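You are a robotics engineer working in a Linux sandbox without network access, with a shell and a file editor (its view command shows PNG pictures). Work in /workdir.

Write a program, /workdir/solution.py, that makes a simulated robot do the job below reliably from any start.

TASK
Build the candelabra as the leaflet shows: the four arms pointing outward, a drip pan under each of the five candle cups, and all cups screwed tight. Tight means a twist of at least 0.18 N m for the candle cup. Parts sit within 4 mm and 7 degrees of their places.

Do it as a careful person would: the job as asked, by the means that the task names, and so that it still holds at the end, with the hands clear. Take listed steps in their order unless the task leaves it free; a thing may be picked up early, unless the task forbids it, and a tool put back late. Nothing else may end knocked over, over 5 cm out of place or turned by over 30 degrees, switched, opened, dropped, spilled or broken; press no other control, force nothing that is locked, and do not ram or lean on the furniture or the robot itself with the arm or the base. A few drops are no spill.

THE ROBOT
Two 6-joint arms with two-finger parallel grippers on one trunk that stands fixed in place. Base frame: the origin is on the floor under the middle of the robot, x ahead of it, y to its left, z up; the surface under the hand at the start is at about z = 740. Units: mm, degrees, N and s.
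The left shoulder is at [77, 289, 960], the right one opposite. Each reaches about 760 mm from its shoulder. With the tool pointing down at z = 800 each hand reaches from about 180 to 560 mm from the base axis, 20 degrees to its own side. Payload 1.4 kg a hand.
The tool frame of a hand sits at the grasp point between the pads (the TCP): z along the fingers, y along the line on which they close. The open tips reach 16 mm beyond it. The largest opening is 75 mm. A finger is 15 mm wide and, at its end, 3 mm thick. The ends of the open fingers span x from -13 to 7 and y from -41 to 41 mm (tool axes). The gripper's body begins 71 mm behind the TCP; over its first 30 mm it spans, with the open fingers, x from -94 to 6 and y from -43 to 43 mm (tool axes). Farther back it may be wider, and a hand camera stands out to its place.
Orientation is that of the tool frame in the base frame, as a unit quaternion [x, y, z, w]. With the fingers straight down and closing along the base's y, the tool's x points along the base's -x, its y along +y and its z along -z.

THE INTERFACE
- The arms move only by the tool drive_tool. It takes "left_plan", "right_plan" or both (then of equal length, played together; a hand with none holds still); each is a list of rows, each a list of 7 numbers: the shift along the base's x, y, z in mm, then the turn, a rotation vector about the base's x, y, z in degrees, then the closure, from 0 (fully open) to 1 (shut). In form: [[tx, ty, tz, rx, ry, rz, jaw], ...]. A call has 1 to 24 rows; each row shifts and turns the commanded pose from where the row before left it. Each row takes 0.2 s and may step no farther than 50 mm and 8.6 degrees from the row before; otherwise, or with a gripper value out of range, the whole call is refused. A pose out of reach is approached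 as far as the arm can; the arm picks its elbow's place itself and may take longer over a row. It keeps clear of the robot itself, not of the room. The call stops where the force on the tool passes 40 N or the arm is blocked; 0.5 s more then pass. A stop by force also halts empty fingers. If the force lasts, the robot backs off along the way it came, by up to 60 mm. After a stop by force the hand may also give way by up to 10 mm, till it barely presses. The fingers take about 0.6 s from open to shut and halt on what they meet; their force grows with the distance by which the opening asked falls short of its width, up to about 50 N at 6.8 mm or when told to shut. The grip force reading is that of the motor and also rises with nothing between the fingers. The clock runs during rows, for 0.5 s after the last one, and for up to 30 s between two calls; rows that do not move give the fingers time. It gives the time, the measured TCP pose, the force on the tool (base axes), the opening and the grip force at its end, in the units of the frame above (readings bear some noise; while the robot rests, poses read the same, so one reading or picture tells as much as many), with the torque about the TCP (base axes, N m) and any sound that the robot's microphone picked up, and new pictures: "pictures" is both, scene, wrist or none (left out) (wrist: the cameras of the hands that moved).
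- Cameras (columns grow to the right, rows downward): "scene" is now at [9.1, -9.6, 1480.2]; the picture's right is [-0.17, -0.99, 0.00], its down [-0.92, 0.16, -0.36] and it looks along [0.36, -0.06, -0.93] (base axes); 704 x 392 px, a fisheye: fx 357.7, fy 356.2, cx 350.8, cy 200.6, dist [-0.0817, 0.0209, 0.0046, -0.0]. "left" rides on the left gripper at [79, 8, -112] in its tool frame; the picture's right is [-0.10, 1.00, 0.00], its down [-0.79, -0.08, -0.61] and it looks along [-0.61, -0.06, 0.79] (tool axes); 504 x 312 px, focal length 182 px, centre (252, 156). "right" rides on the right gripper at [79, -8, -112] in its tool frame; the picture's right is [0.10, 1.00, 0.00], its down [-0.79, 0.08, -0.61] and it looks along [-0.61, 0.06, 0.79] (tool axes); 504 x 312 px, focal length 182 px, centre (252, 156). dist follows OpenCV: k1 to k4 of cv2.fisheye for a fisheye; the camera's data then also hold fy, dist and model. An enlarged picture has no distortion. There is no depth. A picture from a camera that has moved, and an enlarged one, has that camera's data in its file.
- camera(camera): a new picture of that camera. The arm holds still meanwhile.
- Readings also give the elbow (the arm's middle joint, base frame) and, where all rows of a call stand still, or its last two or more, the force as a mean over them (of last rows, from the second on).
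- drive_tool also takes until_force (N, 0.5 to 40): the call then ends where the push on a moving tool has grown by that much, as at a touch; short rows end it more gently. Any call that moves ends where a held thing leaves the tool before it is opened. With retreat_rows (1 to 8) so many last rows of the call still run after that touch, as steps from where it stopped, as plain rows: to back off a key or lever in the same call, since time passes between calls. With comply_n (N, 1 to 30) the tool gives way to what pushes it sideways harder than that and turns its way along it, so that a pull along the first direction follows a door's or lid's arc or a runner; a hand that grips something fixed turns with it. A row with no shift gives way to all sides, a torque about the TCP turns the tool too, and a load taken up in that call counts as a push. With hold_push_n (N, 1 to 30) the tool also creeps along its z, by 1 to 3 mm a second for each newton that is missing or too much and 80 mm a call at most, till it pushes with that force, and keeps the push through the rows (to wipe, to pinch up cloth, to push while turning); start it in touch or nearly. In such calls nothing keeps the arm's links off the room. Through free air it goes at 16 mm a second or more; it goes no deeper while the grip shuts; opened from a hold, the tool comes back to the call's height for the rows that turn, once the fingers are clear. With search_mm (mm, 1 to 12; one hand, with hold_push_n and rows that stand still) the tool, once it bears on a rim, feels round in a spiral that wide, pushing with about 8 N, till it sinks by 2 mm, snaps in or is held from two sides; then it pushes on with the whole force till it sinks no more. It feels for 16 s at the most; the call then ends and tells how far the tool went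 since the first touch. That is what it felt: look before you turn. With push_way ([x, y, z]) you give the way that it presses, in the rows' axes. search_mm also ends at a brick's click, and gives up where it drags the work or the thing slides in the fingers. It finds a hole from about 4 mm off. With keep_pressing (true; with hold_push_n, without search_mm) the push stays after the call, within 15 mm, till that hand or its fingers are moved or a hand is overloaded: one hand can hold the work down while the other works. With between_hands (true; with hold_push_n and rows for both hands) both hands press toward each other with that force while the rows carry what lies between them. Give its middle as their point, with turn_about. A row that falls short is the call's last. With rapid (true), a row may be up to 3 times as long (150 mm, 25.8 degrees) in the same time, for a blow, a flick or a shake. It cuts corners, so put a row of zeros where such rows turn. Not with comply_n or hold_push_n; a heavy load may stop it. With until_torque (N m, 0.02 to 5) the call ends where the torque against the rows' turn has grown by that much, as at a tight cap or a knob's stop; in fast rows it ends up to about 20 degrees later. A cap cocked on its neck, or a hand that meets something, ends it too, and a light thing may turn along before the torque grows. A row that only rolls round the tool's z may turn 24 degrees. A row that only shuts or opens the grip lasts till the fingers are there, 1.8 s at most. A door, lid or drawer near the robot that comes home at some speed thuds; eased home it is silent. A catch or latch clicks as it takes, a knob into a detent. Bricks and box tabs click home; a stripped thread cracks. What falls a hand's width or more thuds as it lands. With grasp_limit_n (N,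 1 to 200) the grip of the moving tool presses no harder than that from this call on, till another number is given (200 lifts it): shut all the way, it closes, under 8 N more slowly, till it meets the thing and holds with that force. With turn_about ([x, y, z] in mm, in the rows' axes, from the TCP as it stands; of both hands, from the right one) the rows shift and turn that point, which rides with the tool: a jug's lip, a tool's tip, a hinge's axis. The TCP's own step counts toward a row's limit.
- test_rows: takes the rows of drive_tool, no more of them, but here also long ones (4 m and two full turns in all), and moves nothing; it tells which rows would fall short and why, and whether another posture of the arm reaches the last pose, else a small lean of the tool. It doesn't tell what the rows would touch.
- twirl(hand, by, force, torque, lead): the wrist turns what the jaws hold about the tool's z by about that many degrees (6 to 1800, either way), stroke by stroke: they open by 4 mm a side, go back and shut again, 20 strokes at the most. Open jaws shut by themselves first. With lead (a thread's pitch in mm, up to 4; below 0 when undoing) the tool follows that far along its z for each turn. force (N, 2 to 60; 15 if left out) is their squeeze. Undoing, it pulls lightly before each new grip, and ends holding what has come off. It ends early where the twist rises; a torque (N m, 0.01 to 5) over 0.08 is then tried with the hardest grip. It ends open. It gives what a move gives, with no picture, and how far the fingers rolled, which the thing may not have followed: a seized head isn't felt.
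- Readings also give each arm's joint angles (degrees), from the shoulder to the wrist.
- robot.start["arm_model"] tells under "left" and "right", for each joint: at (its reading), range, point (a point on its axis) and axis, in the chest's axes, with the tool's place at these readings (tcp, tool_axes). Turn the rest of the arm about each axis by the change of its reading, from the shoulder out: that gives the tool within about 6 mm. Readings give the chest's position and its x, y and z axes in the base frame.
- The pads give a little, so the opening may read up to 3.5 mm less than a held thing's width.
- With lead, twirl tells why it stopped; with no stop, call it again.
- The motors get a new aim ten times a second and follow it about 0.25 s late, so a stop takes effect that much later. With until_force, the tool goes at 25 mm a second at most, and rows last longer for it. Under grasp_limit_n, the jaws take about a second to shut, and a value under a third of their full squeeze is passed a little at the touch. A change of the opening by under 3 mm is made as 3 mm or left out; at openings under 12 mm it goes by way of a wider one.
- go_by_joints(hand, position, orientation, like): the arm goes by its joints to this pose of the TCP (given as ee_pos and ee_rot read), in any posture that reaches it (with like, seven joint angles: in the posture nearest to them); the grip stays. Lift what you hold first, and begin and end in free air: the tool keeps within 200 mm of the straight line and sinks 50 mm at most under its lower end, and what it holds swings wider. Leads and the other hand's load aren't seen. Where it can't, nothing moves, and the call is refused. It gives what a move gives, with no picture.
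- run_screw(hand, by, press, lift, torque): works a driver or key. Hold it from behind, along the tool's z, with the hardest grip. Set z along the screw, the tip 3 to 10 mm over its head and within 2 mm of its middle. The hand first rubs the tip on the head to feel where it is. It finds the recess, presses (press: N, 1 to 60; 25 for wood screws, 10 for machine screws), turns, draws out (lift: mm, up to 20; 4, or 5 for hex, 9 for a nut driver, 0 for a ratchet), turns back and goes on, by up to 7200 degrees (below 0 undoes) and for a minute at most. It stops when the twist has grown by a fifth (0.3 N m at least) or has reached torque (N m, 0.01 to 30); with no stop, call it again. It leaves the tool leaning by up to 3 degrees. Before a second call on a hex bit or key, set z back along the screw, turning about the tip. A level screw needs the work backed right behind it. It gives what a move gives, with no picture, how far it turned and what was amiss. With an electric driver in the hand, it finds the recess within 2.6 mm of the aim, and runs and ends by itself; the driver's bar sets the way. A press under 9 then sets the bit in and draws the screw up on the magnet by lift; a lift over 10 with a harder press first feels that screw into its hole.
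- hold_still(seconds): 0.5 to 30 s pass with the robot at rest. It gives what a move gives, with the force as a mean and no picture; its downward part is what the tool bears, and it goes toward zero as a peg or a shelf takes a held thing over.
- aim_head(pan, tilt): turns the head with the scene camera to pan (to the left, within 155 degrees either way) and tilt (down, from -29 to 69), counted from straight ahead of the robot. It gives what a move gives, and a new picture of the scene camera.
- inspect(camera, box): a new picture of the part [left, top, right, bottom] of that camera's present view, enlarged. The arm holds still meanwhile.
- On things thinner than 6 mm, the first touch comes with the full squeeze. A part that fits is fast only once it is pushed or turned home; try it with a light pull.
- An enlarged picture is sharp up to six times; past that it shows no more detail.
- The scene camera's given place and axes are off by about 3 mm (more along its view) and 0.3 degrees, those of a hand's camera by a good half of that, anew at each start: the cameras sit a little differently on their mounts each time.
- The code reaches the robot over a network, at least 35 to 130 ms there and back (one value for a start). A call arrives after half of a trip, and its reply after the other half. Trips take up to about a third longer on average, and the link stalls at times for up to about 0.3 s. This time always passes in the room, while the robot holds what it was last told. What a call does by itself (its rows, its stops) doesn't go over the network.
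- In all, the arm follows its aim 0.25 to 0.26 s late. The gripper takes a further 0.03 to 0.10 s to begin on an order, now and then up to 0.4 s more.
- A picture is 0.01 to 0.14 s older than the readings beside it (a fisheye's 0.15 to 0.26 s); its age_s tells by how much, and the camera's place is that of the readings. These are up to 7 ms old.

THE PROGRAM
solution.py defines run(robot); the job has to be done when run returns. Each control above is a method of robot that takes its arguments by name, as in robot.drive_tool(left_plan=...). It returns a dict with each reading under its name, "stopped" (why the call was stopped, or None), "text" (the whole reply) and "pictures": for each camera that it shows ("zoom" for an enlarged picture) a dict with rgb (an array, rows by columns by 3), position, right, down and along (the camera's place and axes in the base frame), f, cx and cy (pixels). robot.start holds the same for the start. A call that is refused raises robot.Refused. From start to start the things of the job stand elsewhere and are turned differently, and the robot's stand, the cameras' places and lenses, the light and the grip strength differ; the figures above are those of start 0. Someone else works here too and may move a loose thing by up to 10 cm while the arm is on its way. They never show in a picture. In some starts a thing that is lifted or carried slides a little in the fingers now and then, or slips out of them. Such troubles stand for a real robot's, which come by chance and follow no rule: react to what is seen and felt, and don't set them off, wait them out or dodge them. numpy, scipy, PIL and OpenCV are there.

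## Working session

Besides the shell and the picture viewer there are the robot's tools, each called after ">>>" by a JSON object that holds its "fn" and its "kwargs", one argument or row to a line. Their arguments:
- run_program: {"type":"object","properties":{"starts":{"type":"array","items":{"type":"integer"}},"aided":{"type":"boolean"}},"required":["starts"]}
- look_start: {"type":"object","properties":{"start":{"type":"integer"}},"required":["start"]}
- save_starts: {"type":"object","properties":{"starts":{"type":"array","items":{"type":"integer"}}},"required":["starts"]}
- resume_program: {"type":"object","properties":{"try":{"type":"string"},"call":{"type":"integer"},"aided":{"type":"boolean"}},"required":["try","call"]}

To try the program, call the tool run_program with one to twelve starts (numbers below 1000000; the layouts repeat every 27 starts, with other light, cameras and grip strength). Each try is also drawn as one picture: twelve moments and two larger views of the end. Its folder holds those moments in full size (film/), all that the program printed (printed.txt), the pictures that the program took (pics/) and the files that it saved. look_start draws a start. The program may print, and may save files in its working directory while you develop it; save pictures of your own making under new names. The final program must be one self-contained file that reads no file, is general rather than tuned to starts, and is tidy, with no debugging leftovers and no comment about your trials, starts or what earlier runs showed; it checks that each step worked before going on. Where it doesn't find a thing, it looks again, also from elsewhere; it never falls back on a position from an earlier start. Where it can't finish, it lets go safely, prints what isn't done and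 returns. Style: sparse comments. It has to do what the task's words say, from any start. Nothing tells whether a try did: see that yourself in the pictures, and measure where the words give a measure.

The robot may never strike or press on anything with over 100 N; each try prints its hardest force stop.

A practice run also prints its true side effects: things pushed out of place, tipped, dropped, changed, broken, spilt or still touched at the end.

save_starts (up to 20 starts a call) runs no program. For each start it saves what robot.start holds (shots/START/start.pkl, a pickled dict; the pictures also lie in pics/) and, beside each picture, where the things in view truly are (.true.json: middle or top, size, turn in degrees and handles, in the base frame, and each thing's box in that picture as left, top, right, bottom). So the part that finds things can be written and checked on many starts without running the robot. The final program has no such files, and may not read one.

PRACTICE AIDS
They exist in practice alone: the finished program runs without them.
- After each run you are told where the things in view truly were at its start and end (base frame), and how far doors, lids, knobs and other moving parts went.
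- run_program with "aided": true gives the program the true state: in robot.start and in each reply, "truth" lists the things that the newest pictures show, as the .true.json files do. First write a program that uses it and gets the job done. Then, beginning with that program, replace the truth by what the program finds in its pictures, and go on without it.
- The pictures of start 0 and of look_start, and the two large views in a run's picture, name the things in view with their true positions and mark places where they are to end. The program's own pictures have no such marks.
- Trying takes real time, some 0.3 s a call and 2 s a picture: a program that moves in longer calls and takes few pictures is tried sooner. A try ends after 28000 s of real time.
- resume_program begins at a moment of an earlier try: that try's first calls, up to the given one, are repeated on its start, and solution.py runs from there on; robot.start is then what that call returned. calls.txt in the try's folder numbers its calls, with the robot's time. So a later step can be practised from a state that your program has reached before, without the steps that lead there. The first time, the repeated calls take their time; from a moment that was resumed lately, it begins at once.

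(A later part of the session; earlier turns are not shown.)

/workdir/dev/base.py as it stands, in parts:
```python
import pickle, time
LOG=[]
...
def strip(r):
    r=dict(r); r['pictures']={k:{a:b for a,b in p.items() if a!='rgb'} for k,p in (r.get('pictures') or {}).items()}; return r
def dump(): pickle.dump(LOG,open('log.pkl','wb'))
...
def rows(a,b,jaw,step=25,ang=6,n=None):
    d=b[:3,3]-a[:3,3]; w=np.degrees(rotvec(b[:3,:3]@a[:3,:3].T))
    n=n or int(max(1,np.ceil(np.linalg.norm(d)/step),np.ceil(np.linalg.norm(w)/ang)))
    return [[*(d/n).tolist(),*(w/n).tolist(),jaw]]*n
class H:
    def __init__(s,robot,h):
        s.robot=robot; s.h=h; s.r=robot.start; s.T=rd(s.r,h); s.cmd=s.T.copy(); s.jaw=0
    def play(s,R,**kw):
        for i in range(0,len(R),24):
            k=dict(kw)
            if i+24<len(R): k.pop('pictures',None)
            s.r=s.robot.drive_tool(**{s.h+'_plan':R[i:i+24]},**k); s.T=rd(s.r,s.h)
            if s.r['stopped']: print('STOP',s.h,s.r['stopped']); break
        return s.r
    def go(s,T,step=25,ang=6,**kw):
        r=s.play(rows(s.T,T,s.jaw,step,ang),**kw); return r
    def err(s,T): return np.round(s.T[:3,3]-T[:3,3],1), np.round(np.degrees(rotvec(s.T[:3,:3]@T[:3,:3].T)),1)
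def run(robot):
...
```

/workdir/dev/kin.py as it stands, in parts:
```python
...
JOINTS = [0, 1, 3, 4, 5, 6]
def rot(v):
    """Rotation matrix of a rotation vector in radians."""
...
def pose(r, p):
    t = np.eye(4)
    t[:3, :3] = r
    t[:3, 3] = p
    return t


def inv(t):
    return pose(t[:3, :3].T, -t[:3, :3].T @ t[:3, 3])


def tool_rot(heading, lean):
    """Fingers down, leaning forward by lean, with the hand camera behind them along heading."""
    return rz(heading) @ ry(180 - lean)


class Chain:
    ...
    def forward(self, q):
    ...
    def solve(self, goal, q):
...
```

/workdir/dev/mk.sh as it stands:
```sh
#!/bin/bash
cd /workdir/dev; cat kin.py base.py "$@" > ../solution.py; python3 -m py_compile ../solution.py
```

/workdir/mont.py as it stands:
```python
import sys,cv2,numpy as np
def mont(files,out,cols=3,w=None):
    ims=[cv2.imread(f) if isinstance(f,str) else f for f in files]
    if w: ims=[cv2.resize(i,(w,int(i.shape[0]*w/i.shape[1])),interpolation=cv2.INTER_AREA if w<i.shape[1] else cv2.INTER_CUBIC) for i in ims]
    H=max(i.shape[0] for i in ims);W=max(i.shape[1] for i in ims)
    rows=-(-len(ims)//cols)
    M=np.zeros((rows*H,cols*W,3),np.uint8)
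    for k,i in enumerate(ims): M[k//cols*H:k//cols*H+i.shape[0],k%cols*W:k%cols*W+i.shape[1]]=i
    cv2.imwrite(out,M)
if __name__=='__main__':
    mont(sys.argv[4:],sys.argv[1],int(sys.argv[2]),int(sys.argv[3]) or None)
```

```bash
cd /workdir; head -42 runs/005_start0/printed.txt; ls runs/005_start0 runs/005_start0/pics | tr '\n' ' '; python3 mont.py /tmp/a.png 3 0 $(ls runs/005_start0/pics/*left.png | sed -n '2,16p')
```

```text
(array([0.4, 0.5, 0.9]), array([0.2, 0.1, 0. ]))
zero (array([0.5, 0.7, 1. ]), array([0.1, 0.1, 0.1]))
zero (array([0.5, 0.7, 1. ]), array([0.1, 0.1, 0.1]))
zero (array([0.5, 0.7, 1. ]), array([0.1, 0.1, 0.1]))
[1, 0, 0] [1.2 0.8 0.8] [0.1 0.  0.2] [-1.0, -0.4, -0.1]
[1, 0, 0] [2.6 0.7 0.5] [0.1 0.1 0.1] [-2.5, 1.0, -0.3]
[1, 0, 0] [3.3 0.6 0.6] [0.1 0.  0.1] [-1.3, 0.1, -0.7]
[1, 0, 0] [4.5 0.6 0.6] [0.1 0.  0.2] [-1.0, 0.2, -0.4]
[1, 0, 0] [5.9 0.5 0.3] [0.1 0.  0.2] [-1.7, 0.9, -0.7]
[1, 0, 0] [6.  0.4 0.3] [0.1 0.  0.2] [-1.5, 0.3, -0.2]
[-1, 0, 0] [6.  0.4 0.4] [0.1 0.  0.2] [-1.3, -0.7, -0.3]
[-1, 0, 0] [ 4.1  0.5 -0.6] [0.2 0.1 0.1] [2.9, -1.5, -0.4]
[-1, 0, 0] [ 4.1  0.5 -0.7] [0.2 0.2 0.1] [1.7, -0.4, 0.1]
[-1, 0, 0] [ 2.5  0.8 -0.8] [0.2 0.2 0.1] [2.4, 0.8, -0.4]
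[-1, 0, 0] [ 2.5  0.8 -0.8] [0.2 0.2 0.1] [1.0, -0.8, 0.4]
[-1, 0, 0] [ 0.3  0.5 -0.3] [0.2 0.1 0. ] [1.0, -0.2, -0.1]
[0, 1, 0] [ 0.7  1.6 -0.8] [0.2 0.2 0.1] [1.4, 0.1, 0.1]
[0, 1, 0] [ 0.7  1.6 -0.7] [0.2 0.2 0.1] [1.5, -1.4, -0.3]
[0, 1, 0] [ 0.5  3.1 -1. ] [0.2 0.2 0.1] [1.8, -0.3, 0.1]
[0, 1, 0] [ 0.6  4.1 -0.9] [0.2 0.2 0.1] [1.1, -1.2, -0.4]
[0, 1, 0] [ 0.9  5.  -0.2] [0.2 0.1 0.1] [0.9, -0.1, -0.5]
[0, 1, 0] [ 0.9  6.  -0.5] [0.2 0.1 0.1] [0.5, -0.8, -0.2]
[0, -1, 0] [ 0.8  6.  -0.5] [0.2 0.1 0.1] [-0.1, -0.5, 0.4]
[0, -1, 0] [ 0.7  5.3 -0.5] [0.2 0.1 0. ] [-0.2, -0.5, -0.1]
[0, -1, 0] [ 0.1  4.  -0.5] [ 0.2  0.1 -0.1] [0.3, 0.3, -0.2]
[0, -1, 0] [ 0.2  3.3 -0.6] [ 0.2  0.1 -0.1] [-0.3, 0.8, 0.1]
[0, -1, 0] [ 0.1  1.8 -0.5] [ 0.1  0.1 -0.1] [-0.6, -0.1, 0.4]
[0, -1, 0] [ 0.   1.4 -0.5] [ 0.1  0.1 -0.1] [-1.1, 0.5, 0.2]
[0, 0, -1] [ 0.1  1.1 -0.8] [ 0.1  0.  -0.1] [0.5, -0.1, 0.1]
[0, 0, -1] [ 0.4  0.6 -2. ] [0.1 0.  0. ] [1.3, 0.2, 0.8]
[0, 0, -1] [ 0.5  1.  -2.4] [0.1 0.  0. ] [0.2, -0.3, 1.2]
[0, 0, -1] [ 0.7  0.8 -3.5] [0.1 0.1 0. ] [0.6, -0.2, 0.9]
[0, 0, -1] [ 0.1  0.7 -4.9] [0.1 0.1 0. ] [1.9, -0.2, 0.8]
[0, 0, -1] [-0.3  0.7 -5.4] [0.1 0.1 0.1] [1.4, -0.1, 0.5]
[0, 0, 1] [ 0.2  0.2 -5.4] [0.1 0.1 0. ] [-1.0, 0.5, -0.2]
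[0, 0, 1] [-0.1  0.7 -5.1] [0.2 0.2 0.1] [0.3, 0.6, -1.0]
[0, 0, 1] [ 0.4  0.6 -3.7] [0.1 0.1 0. ] [2.4, -0.3, 0.3]
[0, 0, 1] [ 0.4  0.8 -3.5] [0.1 0.1 0.1] [-0.5, -0.4, -0.8]
[0, 0, 1] [ 0.6  0.8 -2.3] [0.1 0.1 0.1] [-0.4, -0.2, -0.8]
[0, 0, 1] [ 1.  0. -1.] [0.1 0.1 0. ] [-0.4, 0.8, 0.0]
(330, 200, 880, 0, 0) [-0.6  0.4  1.3] [0.1 0.  0. ] [0.8, -0.4, 0.8] [-0.02, 0.02, 0.05] [17.7, 16.3, 0.0, 108.8, 54.9, 90.1, 17.7]
(420, 250, 860, 0, 0) [-0.6  1.3 -0.5] [-0.1 -0.1  0.3] [-2.8, -0.6, 0.4] [0.02, -0.02, -0.01] [6.8, 33.7, 0.0, 88.5, 57.7, 89.9, 7.1]
runs/005_start0: calls.txt film film.png log.pkl pics printed.txt solution.py  runs/005_start0/pics: 000_left.json 000_left.png 000_right.json 000_right.png 000_scene.json 000_scene.png 001_scene.json 001_scene.png 049_left.json 049_left.png 050_left.json 050_left.png 051_left.json 051_left.png 053_left.json 053_left.png 054_left.json 054_left.png 056_left.json 056_left.png 057_left.json 057_left.png 058_left.json 058_left.png 060_left.json 060_left.png 061_left.json 061_left.png 062_left.json 062_left.png 065_left.json 065_left.png 066_left.json 066_left.png 068_left.json 068_left.png 069_left.json 069_left.png 070_left.json 070_left.png 
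```

View /tmp/a.png

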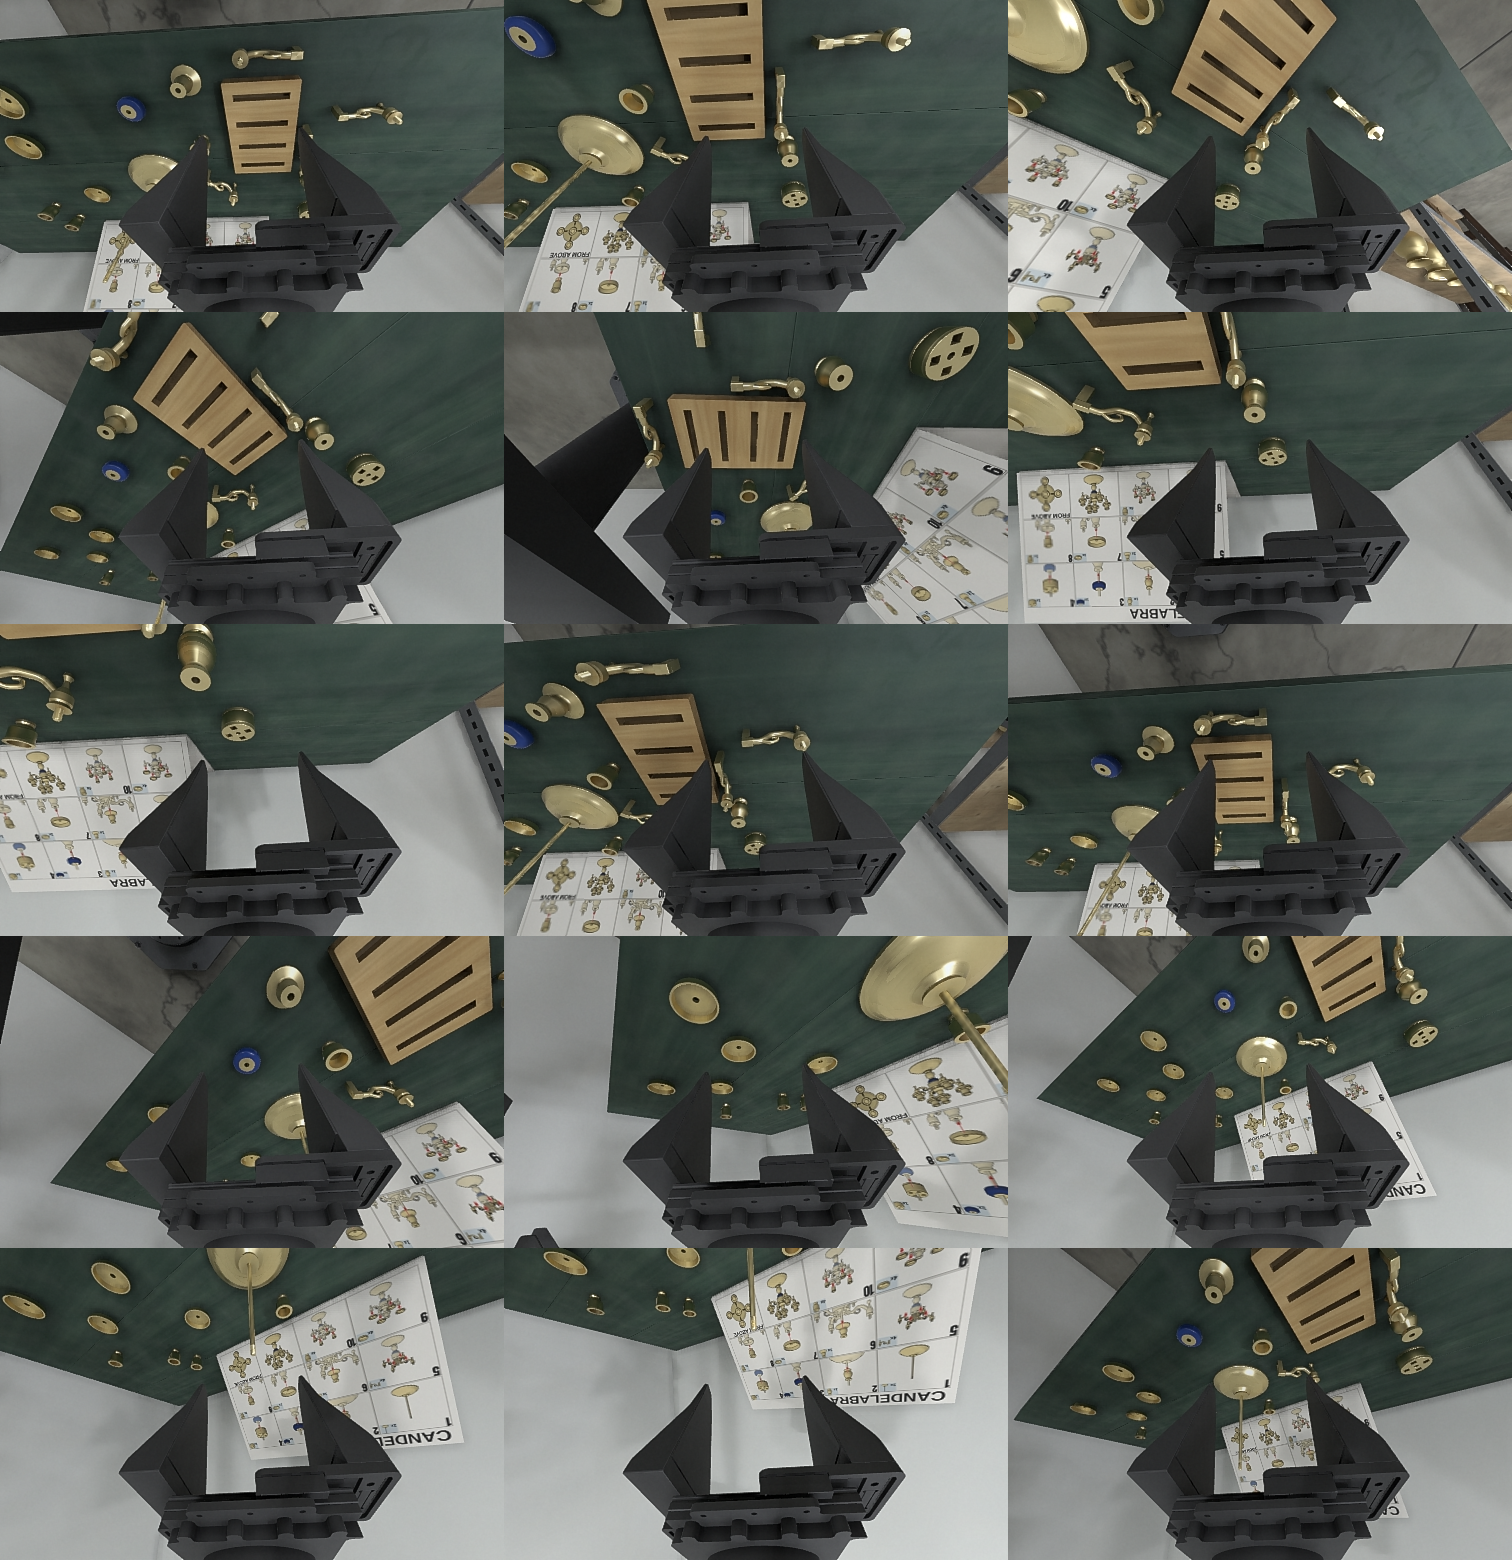

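```bash
cd /workdir/dev; cat > an1.py <<'E'
import pickle,glob,json,cv2,numpy as np,sys
sys.path.insert(0,'..')
from mont import mont
from kin import *
from scipy.optimize import least_squares
run='../runs/005_start0'
LOG=pickle.load(open(run+'/log.pkl','rb'))
reps=[r for n,k,r in LOG[1:] if 'left' in r['pictures']]
files=sorted(glob.glob(run+'/pics/*left.png'))[1:]
T={}
for n,k,r in LOG:
    for t in r.get('truth',[]): T[(t['name'],tuple(t['centre']))]=t
hz={'drip pan':743,'chased stem':785,'blue bead':758,'flanged neck':776,'arm hub':766,'candle cup':773}
P=np.array([[*k[1][:2],hz[k[0]]] for k in T if k[0] in hz])
out=[]
for r,f in zip(reps,files):
    c=r['pictures']['left']; im=cv2.resize(cv2.imread(f),None,fx=1.5,fy=1.5,interpolation=cv2.INTER_CUBIC)
    R=np.array([c['right'],c['down'],c['along']]); X=(P-c['position'])@R.T
    for x in X:
        if x[2]>10: cv2.drawMarker(im,tuple(int(v) for v in 1.5*(x[:2]/x[2]*c['f']+[c['cx'],c['cy']])),(0,0,255),cv2.MARKER_CROSS,8)
    out.append(im)
mont([out[i] for i in (0,1,3,9,11,12)],'/tmp/a.png',2)
E
python3 an1.py
```

```text
(no output)
```

View /tmp/a.png

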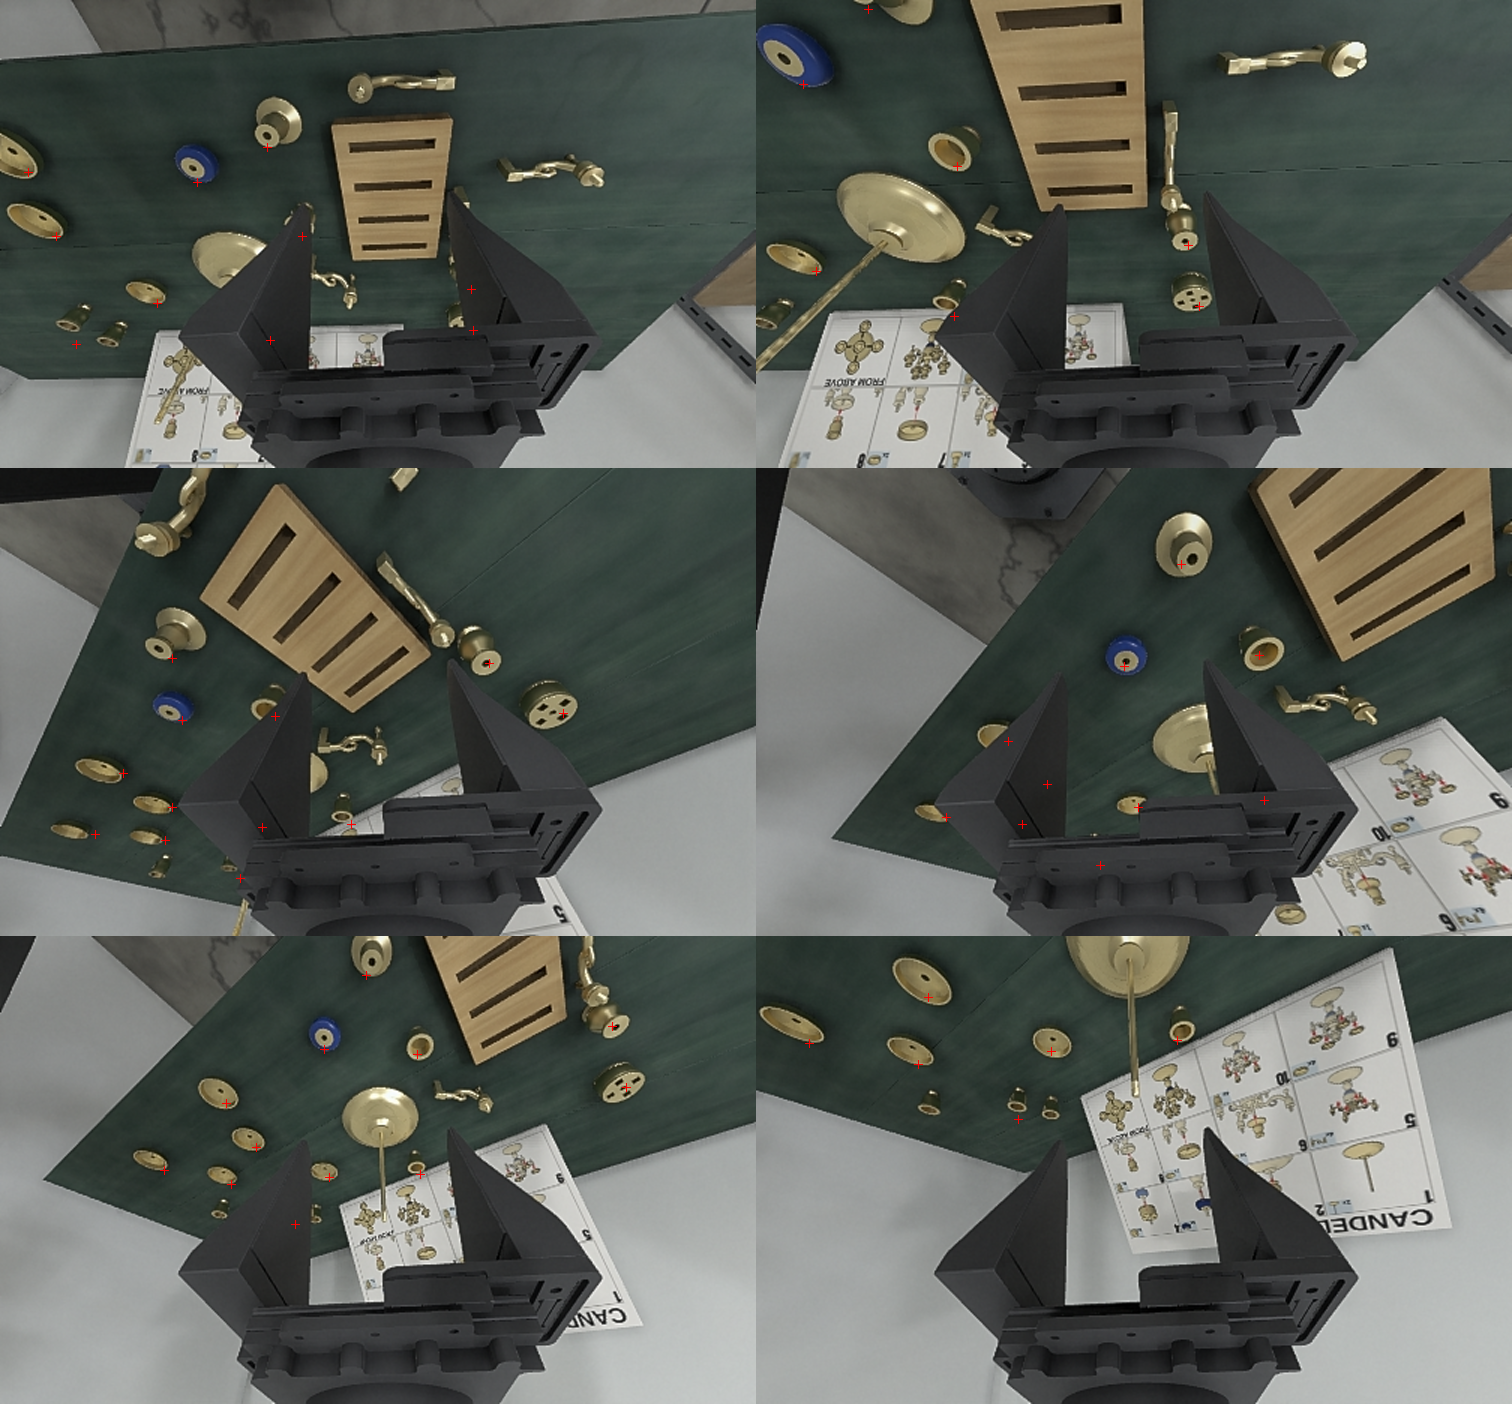

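```bash
cd /workdir/dev; cat >> an1.py <<'E'
hz={'drip pan':743,'chased stem':785,'blue bead':758,'flanged neck':776,'arm hub':766}
P=np.array([[*k[1][:2],hz[k[0]]] for k in T if k[0] in hz])
from scipy import ndimage as ni
rng=np.random.default_rng(0)
for r,f in zip(reps,files):
    c=r['pictures']['left']; im=cv2.imread(f).astype(np.float32); g=cv2.resize(im[...,2],None,fx=3,fy=3,interpolation=cv2.INTER_CUBIC)
    cl=cv2.morphologyEx(g,cv2.MORPH_CLOSE,cv2.getStructuringElement(cv2.MORPH_ELLIPSE,(27,27)))
    m=((cl-g)>0.4*cl)&(cl>110)
    lab,n=ni.label(m); pts=np.array([(np.array(ni.center_of_mass(cl-g,lab,i+1))[::-1]+.5)/3 for i,s in enumerate(ni.find_objects(lab)) if max(s[0].stop-s[0].start,s[1].stop-s[1].start)<35 and (lab[s]==i+1).sum()>8])
    C=pose(np.array([c['right'],c['down'],c['along']]).T,c['position']); tcp=np.array(r['left_ee_pos'])
    def pr(x):
        D=pose(rot(np.radians(x[:3])),[0,0,0]); D[:3,3]=tcp-D[:3,:3]@tcp+x[3:]; Ci=inv(D@C); X=P@Ci[:3,:3].T+Ci[:3,3]
        return X[:,:2]/X[:,2:]*c['f']+[c['cx'],c['cy']]
    best=[]
    for k in range(3000):
        x=np.r_[rng.normal(0,2,3),rng.normal(0,3,3)]; d=np.linalg.norm(pr(x)[:,None]-pts,axis=2).min(1); best.append((np.minimum(d,4).sum(),k,x))
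    res=[]
    for _,_,x in sorted(best)[:20]:
        for th in (4,2.5,1.5):
            D=np.linalg.norm(pr(x)[:,None]-pts,axis=2); ok=D.min(1)<th; tg=pts[D.argmin(1)]
            x=least_squares(lambda x:np.r_[(pr(x)-tg)[ok].ravel()/.5,x[:3]/3,x[3:]/6],x).x
        d=np.linalg.norm(pr(x)[:,None]-pts,axis=2).min(1); res.append((np.minimum(d,2).sum(),ok.sum(),d[ok].mean(),list(x)))
    s,n,e,x=sorted(res)[0]
    print(np.round(tcp),r['left_joint angles'],n,round(e,2),'rot',np.round(x[:3],1),'tcp',np.round(x[3:],1))
E
python3 an1.py 2>/dev/null
```

```text
[329. 200. 881.] [17.7, 16.3, 0.0, 108.8, 54.9, 90.1, 17.7] 6 0.24 rot [ 0.3 -2.7  2.4] tcp [-0.5 -1.1  5. ]
[419. 251. 860.] [6.8, 33.7, 0.0, 88.5, 57.7, 89.9, 7.1] 4 0.16 rot [-0.2 -2.4  2.3] tcp [ 1.9 -0.3 -1.2]
[420. 249. 859.] [3.4, 31.7, 0.0, 91.8, 56.8, 90.0, 43.0] 2 0.05 rot [ 1.3 -4.7 -0.5] tcp [2.2 0.5 3.8]
[420. 250. 860.] [11.2, 32.9, 0.0, 89.6, 57.6, 89.9, -28.4] 6 0.17 rot [-0.3 -2.2  2.4] tcp [ 0.5 -1.3 -1.8]
[420. 250. 861.] [14.2, 27.5, 0.0, 97.8, 54.8, 89.6, -70.6] 3 0.04 rot [-0.3 -2.1  2.5] tcp [-0.6 -0.6 -0.1]
[480. 299. 851.] [0.2, 28.8, 0.0, 98.1, 33.0, 90.1, -0.2] 2 0.05 rot [-0.2 -2.1  1.6] tcp [ 1.2 -2.3  2.7]
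[520. 331. 850.] [-4.3, 27.1, 0.0, 105.6, 12.7, 88.0, -3.5] 2 0.04 rot [-0.4 -2.3  1.8] tcp [ 1.5 -1.1  4.6]
[351. 329. 850.] [-5.1, 20.3, 0.0, 111.2, 48.2, 89.7, -5.1] 4 0.15 rot [-0.3 -2.5  1.9] tcp [ 2.5  0.6 -1.5]
[299. 249. 850.] [10.0, 11.4, 0.0, 123.0, 46.0, 89.8, 9.8] 5 0.33 rot [-0.3 -2.3  2.1] tcp [ 2.1 -1.8 -1. ]
[331.  61. 850.] [41.4, 33.8, 0.0, 90.6, 55.1, 90.2, 1.7] 3 0.12 rot [-1.7 -1.3  2.2] tcp [-0.2 -4.  -3.3]
[ 379. -100.  851.] [51.4, 44.9, 0.0, 72.4, 38.0, 90.4, 1.3] 5 0.07 rot [-1.3 -0.7  2.3] tcp [-3.3 -3.5 -0.9]
[351.  99. 980.] [34.4, 18.2, 0.0, 82.5, 69.1, 90.9, 4.5] 9 0.2 rot [-1.1 -1.8  2.4] tcp [-0.3 -5.1 -1.1]
[468.  31. 981.] [33.8, 31.4, 0.0, 66.3, 52.7, 92.1, 3.2] 4 0.14 rot [-2.2 -1.4  1.8] tcp [-1.9 -4.9 -1.3]
[472.  30. 980.] [34.1, 15.1, 0.0, 99.5, 15.4, 92.9, 2.6] 2 0.06 rot [-2.7 -0.9  1.1] tcp [-0.  -3.5  0.5]
[351. 150. 900.] [27.3, 5.6, 0.0, 117.1, 36.9, 89.4, -2.8] 6 0.18 rot [-1.2 -1.6  2. ] tcp [ 0.1 -4.5  1.8]
[330. 200. 880.] [17.4, 16.7, 0.0, 108.7, 54.7, 89.8, 17.2] 5 0.19 rot [-0.1 -2.7  2. ] tcp [ 0.8 -2.4  0.7]
```

```bash
cd /workdir/dev; python3 - <<'E'
s=open('base.py').read()
s=s.replace("r=dict(r); r['pictures']={k:{a:b for a,b in p.items() if a!='rgb'} for k,p in (r.get('pictures') or {}).items()}; return r",
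"r=dict(r); r.pop('text',0) if not r.get('stopped') and 0 else 0; r['pictures']={k:{a:(b if a!='rgb' else cv2.imencode('.png',b[...,::-1])[1]) for a,b in p.items()} for k,p in (r.get('pictures') or {}).items()}; return r")
s=s.replace("import pickle, time","import pickle, time, cv2")
s=s.replace("s.cmd=s.T.copy(); s.jaw=0","s.cmd=s.T.copy(); s.jaw=0; s.ch=Chain(s.r['arm_model'][h],np.array(s.r['chest position']))")
s=s.replace("    def err(","""    def q(s): return np.array(s.r[s.h+'_joint angles'])[JOINTS]
    def goq(s,T,**kw):
        q0=s.q(); q1=s.ch.solve(T,q0); assert q1 is not None,T
        n=int(max(2,np.abs(q1-q0).max()/3.5)); P=[s.T]+[s.ch.forward(q0+(q1-q0)*k/n)[0] for k in range(1,n+1)]
        R=sum([rows(a,b,s.jaw,45,8) for a,b in zip(P,P[1:])],[])
        return s.play(R,**kw)
    def grip(s,j,**kw):
        s.jaw=j; return s.play([[0,0,0,0,0,0,j]]*3,**kw)
    def err(""")
s+='''
def fish(c,X):
    x=np.array([c['right'],c['down'],c['along']])@(np.array(X)-c['position'])
    if c.get('model')!='fisheye': return x[:2]/x[2]*c['f']+[c['cx'],c['cy']]
    r=np.hypot(x[0],x[1]); t=np.arctan2(r,x[2]); k=c['dist']; td=t*(1+k[0]*t**2+k[1]*t**4+k[2]*t**6+k[3]*t**8)
    return x[:2]/r*td*[c['f'],c['fy']]+[c['cx'],c['cy']]
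def box(u,h): return [int(u[0]-h),int(u[1]-h),int(u[0]+h),int(u[1]+h)]
'''
open('base.py','w').write(s)
E
cat > e2.py <<'E'
def main(robot):
    L=H(robot,'left'); R=H(robot,'right')
    R.go(pose(tool_rot(0,0),[250,-400,980]))
    sc=robot.aim_head(pan=0,tilt=45)['pictures']['scene']
    for A,name,x,y,z,hd,ln in [(L,'stem',501,292,775,0,0),(L,'bead',353,26,760,-40,0),(L,'neck',321,112,776,-30,0),(L,'hub',615,312,764,0,22),(L,'arm',292,217,773,-91,0),(L,'cup',415,114,773,-30,0),(R,'pan',333,-146,760,30,0)]:
        sg=1 if A is L else -1
        if A is R: L.goq(pose(tool_rot(0,0),[250,400,980]))
        G=pose(tool_rot(hd,ln),[x,y,z]); U=G.copy(); U[2,3]=900
        M=pose(tool_rot(-30*sg,10),[300,180*sg,960])
        A.jaw=0.1; A.goq(M); A.goq(U); V=G.copy(); V[2,3]+=30; A.go(V); A.go(G,step=8)
        robot.inspect(camera=A.h,box=[192,85,312,205])
        A.grip(1,grasp_limit_n=20); print(name,A.r[A.h+'_gripper_width'],A.r[A.h+'_grip_force'])
        A.go(U); print(A.r[A.h+'_ft_force']); robot.inspect(camera=A.h,box=[202,90,302,190]); A.goq(M)
        for k,(h2,l2) in enumerate([(-50,125),(-95,150)]):
            S=pose(tool_rot(h2*sg,l2),[290,0,1230])
            A.goq(S); robot.inspect(camera='scene',box=box(fish(sc,(S@[0,0,10,1])[:3]),58))
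            if name=='stem': robot.inspect(camera='scene',box=box(fish(sc,(S@[0,0,-70,1])[:3]),130))
        A.goq(M); A.goq(U); A.go(V); A.go(G,step=8); A.grip(0.1); A.go(U)
E
./mk.sh e2.py; cat > t.py <<'E'
import pickle
from kin import *
s=pickle.load(open('../shots/0/start.pkl','rb')); ch=Chain(s['arm_model']['left'],np.array(s['chest position']))
q=ch.solve(pose(tool_rot(-30,10),[300,180,960]),ch.at);print(q)
for h2,l2 in [(-50,125),(-95,150)]:
    q=ch.solve(pose(tool_rot(h2,l2),[290,0,1230]),q); print(q)
print(ch.solve(pose(tool_rot(0,22),[615,312,900]),ch.at),ch.solve(pose(tool_rot(0,22),[615,312,760]),ch.at),ch.solve(pose(tool_rot(0,0),[501,292,900]),ch.at))
E
python3 t.py
```

```text
[ 26.73609993  -0.332037   108.61540195  61.73859099  89.42816262
  -3.21084551]
[ 54.39712467 -23.40154864 144.3086523  -65.97655531  93.59716736
  -2.52497785]
None
None [-1.29140689 66.61992072 52.22952404 39.16204554 89.51221314 -1.19546436] [ 0.94199608 54.21830875 43.68893833 82.10224948 89.99552643  0.94401956]
```

```bash
cd /workdir/dev; cat > t.py <<'E'
import pickle
from kin import *
s=pickle.load(open('../shots/0/start.pkl','rb')); ch=Chain(s['arm_model']['left'],np.array(s['chest position']))
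q0=ch.solve(pose(tool_rot(-50,125),[290,0,1230]),ch.at)
for h2,l2,p in [(-95,150,[290,0,1300]),(-95,140,[290,0,1260]),(-110,130,[290,0,1260]),(-110,140,[290,-20,1300]),(-120,135,[260,-50,1300])]:
    q=ch.solve(pose(tool_rot(h2,l2),p),q0); v=np.array(p)-[26,0,1495]; print(q,np.degrees(np.arccos(-tool_rot(h2,l2)[:,2]@v/np.linalg.norm(v))))
print(ch.solve(pose(tool_rot(0,30),[615,312,900]),ch.at))
E
python3 t.py
```

```text
None 56.661266682248694
None 56.551908920903095
None 51.45831536388232
None 53.554291748224344
None 52.009740450593036
[-1.35091898 49.54139644 54.5347214  45.94072107 89.32066966 -1.16814958]
```

```bash
cd /workdir/dev; cat > e2.py <<'E'
def main(robot):
    L=H(robot,'left'); R=H(robot,'right')
    R.go(pose(tool_rot(0,0),[250,-400,980]))
    sc=robot.aim_head(pan=0,tilt=45)['pictures']['scene']
    for A,name,x,y,z,hd,ln in [(L,'stem',501,292,775,0,0),(L,'bead',353,26,760,-40,0),(L,'neck',321,112,776,-30,0),(L,'hub',615,312,764,0,30),(L,'arm',292,217,773,-91,0),(L,'cup',415,114,773,-30,0),(R,'pan',333,-146,760,30,0)]:
        sg=1 if A is L else -1; B=R if A is L else L
        if A is R: L.goq(pose(tool_rot(0,0),[250,400,980]))
        G=pose(tool_rot(hd,ln),[x,y,z]); U=G.copy(); U[2,3]=900
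        M=pose(tool_rot(-30*sg,10),[300,180*sg,960])
        A.jaw=0.1; A.goq(M); A.goq(U); V=G.copy(); V[2,3]+=30; A.go(V); A.go(G,step=8)
        robot.inspect(camera=A.h,box=[192,85,312,205])
        A.grip(1,grasp_limit_n=20); print(name,A.r[A.h+'_gripper_width'],A.r[A.h+'_grip_force'])
        A.go(U); print(A.r[A.h+'_ft_force']); robot.inspect(camera=A.h,box=[202,90,302,190]); A.goq(M)
        S=pose(tool_rot(-50*sg,125),[290,0,1230])
        A.goq(S); robot.inspect(camera='scene',box=box(fish(sc,(S@[0,0,10,1])[:3]),58))
        if name=='stem': robot.inspect(camera='scene',box=box(fish(sc,(S@[0,0,-70,1])[:3]),130))
        S=pose(tool_rot(-85*sg,60),[330,40*sg,1040]); A.goq(S)
        B.goq(pose(tool_rot(30*sg,40),[280,-250*sg,1050]))
        c=B.goq(pose(tool_rot(70*sg,100),[300,-60*sg,1080]),pictures='wrist')['pictures'][B.h]
        u=fish(c,(S@[0,0,15,1])[:3]); u[1]=max(u[1],43)
        robot.inspect(camera=B.h,box=box(u,42))
        B.goq(pose(tool_rot(30*sg,40),[280,-250*sg,1050])); B.goq(pose(tool_rot(0,0),[250,-400*sg,980]))
        A.goq(M); A.goq(U); A.go(V); A.go(G,step=8); A.grip(0.1); A.go(U)
E
./mk.sh e2.py; cat > t.py <<'E'
import pickle
from kin import *
s=pickle.load(open('../shots/0/start.pkl','rb')); ch=Chain(s['arm_model']['left'],np.array(s['chest position']))
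for h2,l2,p in [(-85,60,[330,40,1040]),(-70,100,[300,60,1080]),(-30,40,[280,250,1050])]:
    print(ch.solve(pose(tool_rot(h2,l2),p),ch.at))
E
python3 t.py
```

```text
[ 28.09038023  -6.3041602  111.77428106  31.1414495   43.47931625
 -37.50113703]
[ 23.51297012 -25.79760153 158.42714582 -56.98253086  44.41891707
  10.3625185 ]
[  4.88659972 -33.41554565 117.71159738  58.48690186  74.16460597
 -19.75054401]
```

>>> {"fn": "run_program", "kwargs": {
  "starts": [0],
  "aided": true
}}

```text
start 0: the program crashed; ended at 32 s after 15 calls; force stops 0; side effects: cb stem is still touched; picture: runs/006_start0/film.png
truly, at the start (base frame, mm): candelabra foot middle [499.0, 8.0, 830.0], turned -80.0 degrees; chased stem middle [501.0, 292.0, 762.0], turned 85.0 degrees; blue bead middle [353.0, 26.0, 749.0], turned 118.0 degrees; arm hub middle [615.0, 312.0, 753.0], turned 19.0 degrees; flanged neck middle [321.0, 112.0, 758.0], turned -18.0 degrees; scrolled arm middle [510.0, 131.0, 766.0], turned 48.0 degrees; drip pan middle [410.0, -184.0, 746.0], turned -93.0 degrees; scrolled arm middle [292.0, 217.0, 766.0], turned -91.0 degrees; drip pan middle [333.0, -146.0, 746.0], turned -94.0 degrees; scrolled arm middle [369.0, 349.0, 766.0], turned 91.0 degrees; drip pan middle [349.0, -363.0, 746.0], turned -25.0 degrees; scrolled arm middle [432.0, 279.0, 766.0], turned 2.0 degrees; drip pan middle [538.0, -139.0, 746.0], turned -68.0 degrees; drip pan middle [442.0, -301.0, 746.0], turned 140.0 degrees; candle cup middle [583.0, -273.0, 756.0], turned 173.0 degrees; candle cup middle [600.0, 16.0, 756.0], turned 60.0 degrees
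truly, at the end (base frame, mm): candelabra foot middle [499.0, 8.0, 830.0], turned -80.0 degrees; chased stem middle [281.0, -8.0, 1239.0], turned 43.0 degrees; blue bead middle [353.0, 26.0, 749.0], turned 118.0 degrees; arm hub middle [615.0, 312.0, 753.0], turned 19.0 degrees; flanged neck middle [321.0, 112.0, 758.0], turned -18.0 degrees; scrolled arm middle [510.0, 131.0, 766.0], turned 48.0 degrees; drip pan middle [410.0, -184.0, 746.0], turned -93.0 degrees; scrolled arm middle [292.0, 217.0, 766.0], turned -91.0 degrees; drip pan middle [333.0, -146.0, 746.0], turned -94.0 degrees; scrolled arm middle [369.0, 349.0, 766.0], turned 91.0 degrees; drip pan middle [349.0, -363.0, 746.0], turned -25.0 degrees; scrolled arm middle [432.0, 279.0, 766.0], turned 2.0 degrees; drip pan middle [538.0, -139.0, 746.0], turned -68.0 degrees; drip pan middle [442.0, -301.0, 746.0], turned 140.0 degrees; candle cup middle [583.0, -273.0, 756.0], turned 173.0 degrees; candle cup middle [600.0, 16.0, 756.0], turned 60.0 degrees
stem 28.4 18.9
[0.3, 0.1, -2.1]
Traceback (most recent call last):
  File "solution.py", line 122, in run
    try: main(robot)
         ~~~~^^^^^^^
  File "solution.py", line 146, in main
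    if name=='stem': robot.inspect(camera='scene',box=box(fish(sc,(S@[0,0,-70,1])[:3]),130))
                     ~~~~~~~~~~~~~^^^^^^^^^^^^^^^^^^^^^^^^^^^^^^^^^^^^^^^^^^^^^^^^^^^^^^^^^^
  File "solution.py", line 89, in g
    r=f(**kw); s.n+=1; LOG.append((name,kw,strip(r))); return r
Refused: 395 is not a number from 0 to 392
```

```bash
cd /workdir/dev; python3 - <<'E'
s=open('base.py').read()
s=s.replace("def box(u,h): return [int(u[0]-h),int(u[1]-h),int(u[0]+h),int(u[1]+h)]","def box(u,h,W=704,Hh=392):\n    u=np.clip(u,h,[W-h,Hh-h]); return [int(u[0]-h),int(u[1]-h),int(u[0]+h),int(u[1]+h)]")
open('base.py','w').write(s)
E
sed -i 's/box=box(u,42)/box=box(u,42,504,312)/' e2.py; ./mk.sh e2.py
```

```text
(no output)
```

>>> {"fn": "run_program", "kwargs": {
  "starts": [0],
  "aided": true
}}

```text
start 0: the program ran to its end; ended at 455 s after 193 calls; force stops 0; side effects: none; picture: runs/007_start0/film.png
truly, at the start (base frame, mm): candelabra foot middle [499.0, 8.0, 830.0], turned -80.0 degrees; chased stem middle [501.0, 292.0, 762.0], turned 85.0 degrees; blue bead middle [353.0, 26.0, 749.0], turned 118.0 degrees; arm hub middle [615.0, 312.0, 753.0], turned 19.0 degrees; flanged neck middle [321.0, 112.0, 758.0], turned -18.0 degrees; scrolled arm middle [510.0, 131.0, 766.0], turned 48.0 degrees; drip pan middle [410.0, -184.0, 746.0], turned -93.0 degrees; scrolled arm middle [292.0, 217.0, 766.0], turned -91.0 degrees; drip pan middle [333.0, -146.0, 746.0], turned -94.0 degrees; scrolled arm middle [369.0, 349.0, 766.0], turned 91.0 degrees; drip pan middle [349.0, -363.0, 746.0], turned -25.0 degrees; scrolled arm middle [432.0, 279.0, 766.0], turned 2.0 degrees; drip pan middle [538.0, -139.0, 746.0], turned -68.0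 degrees; drip pan middle [442.0, -301.0, 746.0], turned 140.0 degrees; candle cup middle [583.0, -273.0, 756.0], turned 173.0 degrees; candle cup middle [600.0, 16.0, 756.0], turned 60.0 degrees
truly, at the end (base frame, mm): candelabra foot middle [499.0, 8.0, 830.0], turned -80.0 degrees; chased stem middle [502.0, 292.0, 762.0], turned 85.0 degrees; blue bead middle [350.0, 21.0, 749.0], turned 118.0 degrees; arm hub middle [617.0, 312.0, 753.0], turned 18.0 degrees; flanged neck middle [320.0, 107.0, 758.0], turned -18.0 degrees; scrolled arm middle [510.0, 131.0, 766.0], turned 48.0 degrees; drip pan middle [410.0, -184.0, 746.0], turned -93.0 degrees; scrolled arm middle [290.0, 214.0, 766.0], turned -89.0 degrees; drip pan middle [330.0, -139.0, 746.0], turned -94.0 degrees; scrolled arm middle [369.0, 349.0, 766.0], turned 91.0 degrees; drip pan middle [349.0, -363.0, 746.0], turned -25.0 degrees; scrolled arm middle [432.0, 279.0, 766.0], turned 2.0 degrees; drip pan middle [442.0, -301.0, 746.0], turned 140.0 degrees; candle cup middle [583.0, -273.0, 756.0], turned 173.0 degrees; candle cup middle [600.0, 16.0, 756.0], turned 60.0 degrees; candle cup middle [413.0, 112.0, 756.0], turned 75.0 degrees
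stem 28.4 18.9
[0.3, 0.1, -2.1]
bead 34.2 18.3
[0.5, 0.9, -1.9]
neck 20.2 18.5
[0.3, -0.5, -2.1]
hub 45.4 19.4
[-0.2, -0.1, -4.1]
arm 6.1 24.7
[0.7, -0.7, -1.3]
cup 26.3 19.4
[-0.6, 0.6, -2.3]
pan 46.4 18.2
[-0.2, 0.1, -1.3]
```

```bash
cd /workdir/dev; cat > ld.py <<'E'
import pickle,cv2,numpy as np,sys
sys.path.insert(0,'/workdir')
from mont import mont
def load(run): return pickle.load(open(f'/workdir/runs/{run}/log.pkl','rb'))
def pics(run):
    out=[]
    for i,(n,k,r) in enumerate(load(run)):
        for c,p in r['pictures'].items():
            p=dict(p); p['rgb']=cv2.imdecode(p['rgb'],1)[...,::-1].copy(); p['call']=i; p['cam']=k.get('camera',c); p['zoom']=c=='zoom'; out.append(p)
    return out
E
python3 - <<'E'
from ld import *
Z=[p for p in pics('007_start0') if p['zoom']]
print([(p['cam'],p['rgb'].shape[0],p['f']) for p in Z])
g=Z.pop(3); 
mont([Z[4*i+2]['rgb'][...,::-1] for i in range(7)]+[g['rgb'][...,::-1]],'/tmp/a.png',4,480)
mont([Z[4*i+3]['rgb'][...,::-1] for i in range(7)],'/tmp/b.png',4,480)
mont([Z[4*i+1]['rgb'][...,::-1] for i in range(7)],'/tmp/c.png',4,480)
E
```

```text
[('left', 312, 472.6), ('left', 312, 567.1), ('scene', 704, 2106.6), ('scene', 704, 773.6), ('right', 312, 675.1), ('left', 312, 472.6), ('left', 312, 567.1), ('scene', 704, 2106.6), ('right', 312, 675.1), ('left', 312, 472.6), ('left', 312, 567.1), ('scene', 704, 2106.6), ('right', 312, 675.1), ('left', 312, 472.6), ('left', 312, 567.1), ('scene', 704, 2106.6), ('right', 312, 675.1), ('left', 312, 472.6), ('left', 312, 567.1), ('scene', 704, 2106.6), ('right', 312, 675.1), ('left', 312, 472.6), ('left', 312, 567.1), ('scene', 704, 2106.6), ('right', 312, 675.1), ('right', 312, 472.6), ('right', 312, 567.1), ('scene', 704, 2109.4), ('left', 312, 675.1)]
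```

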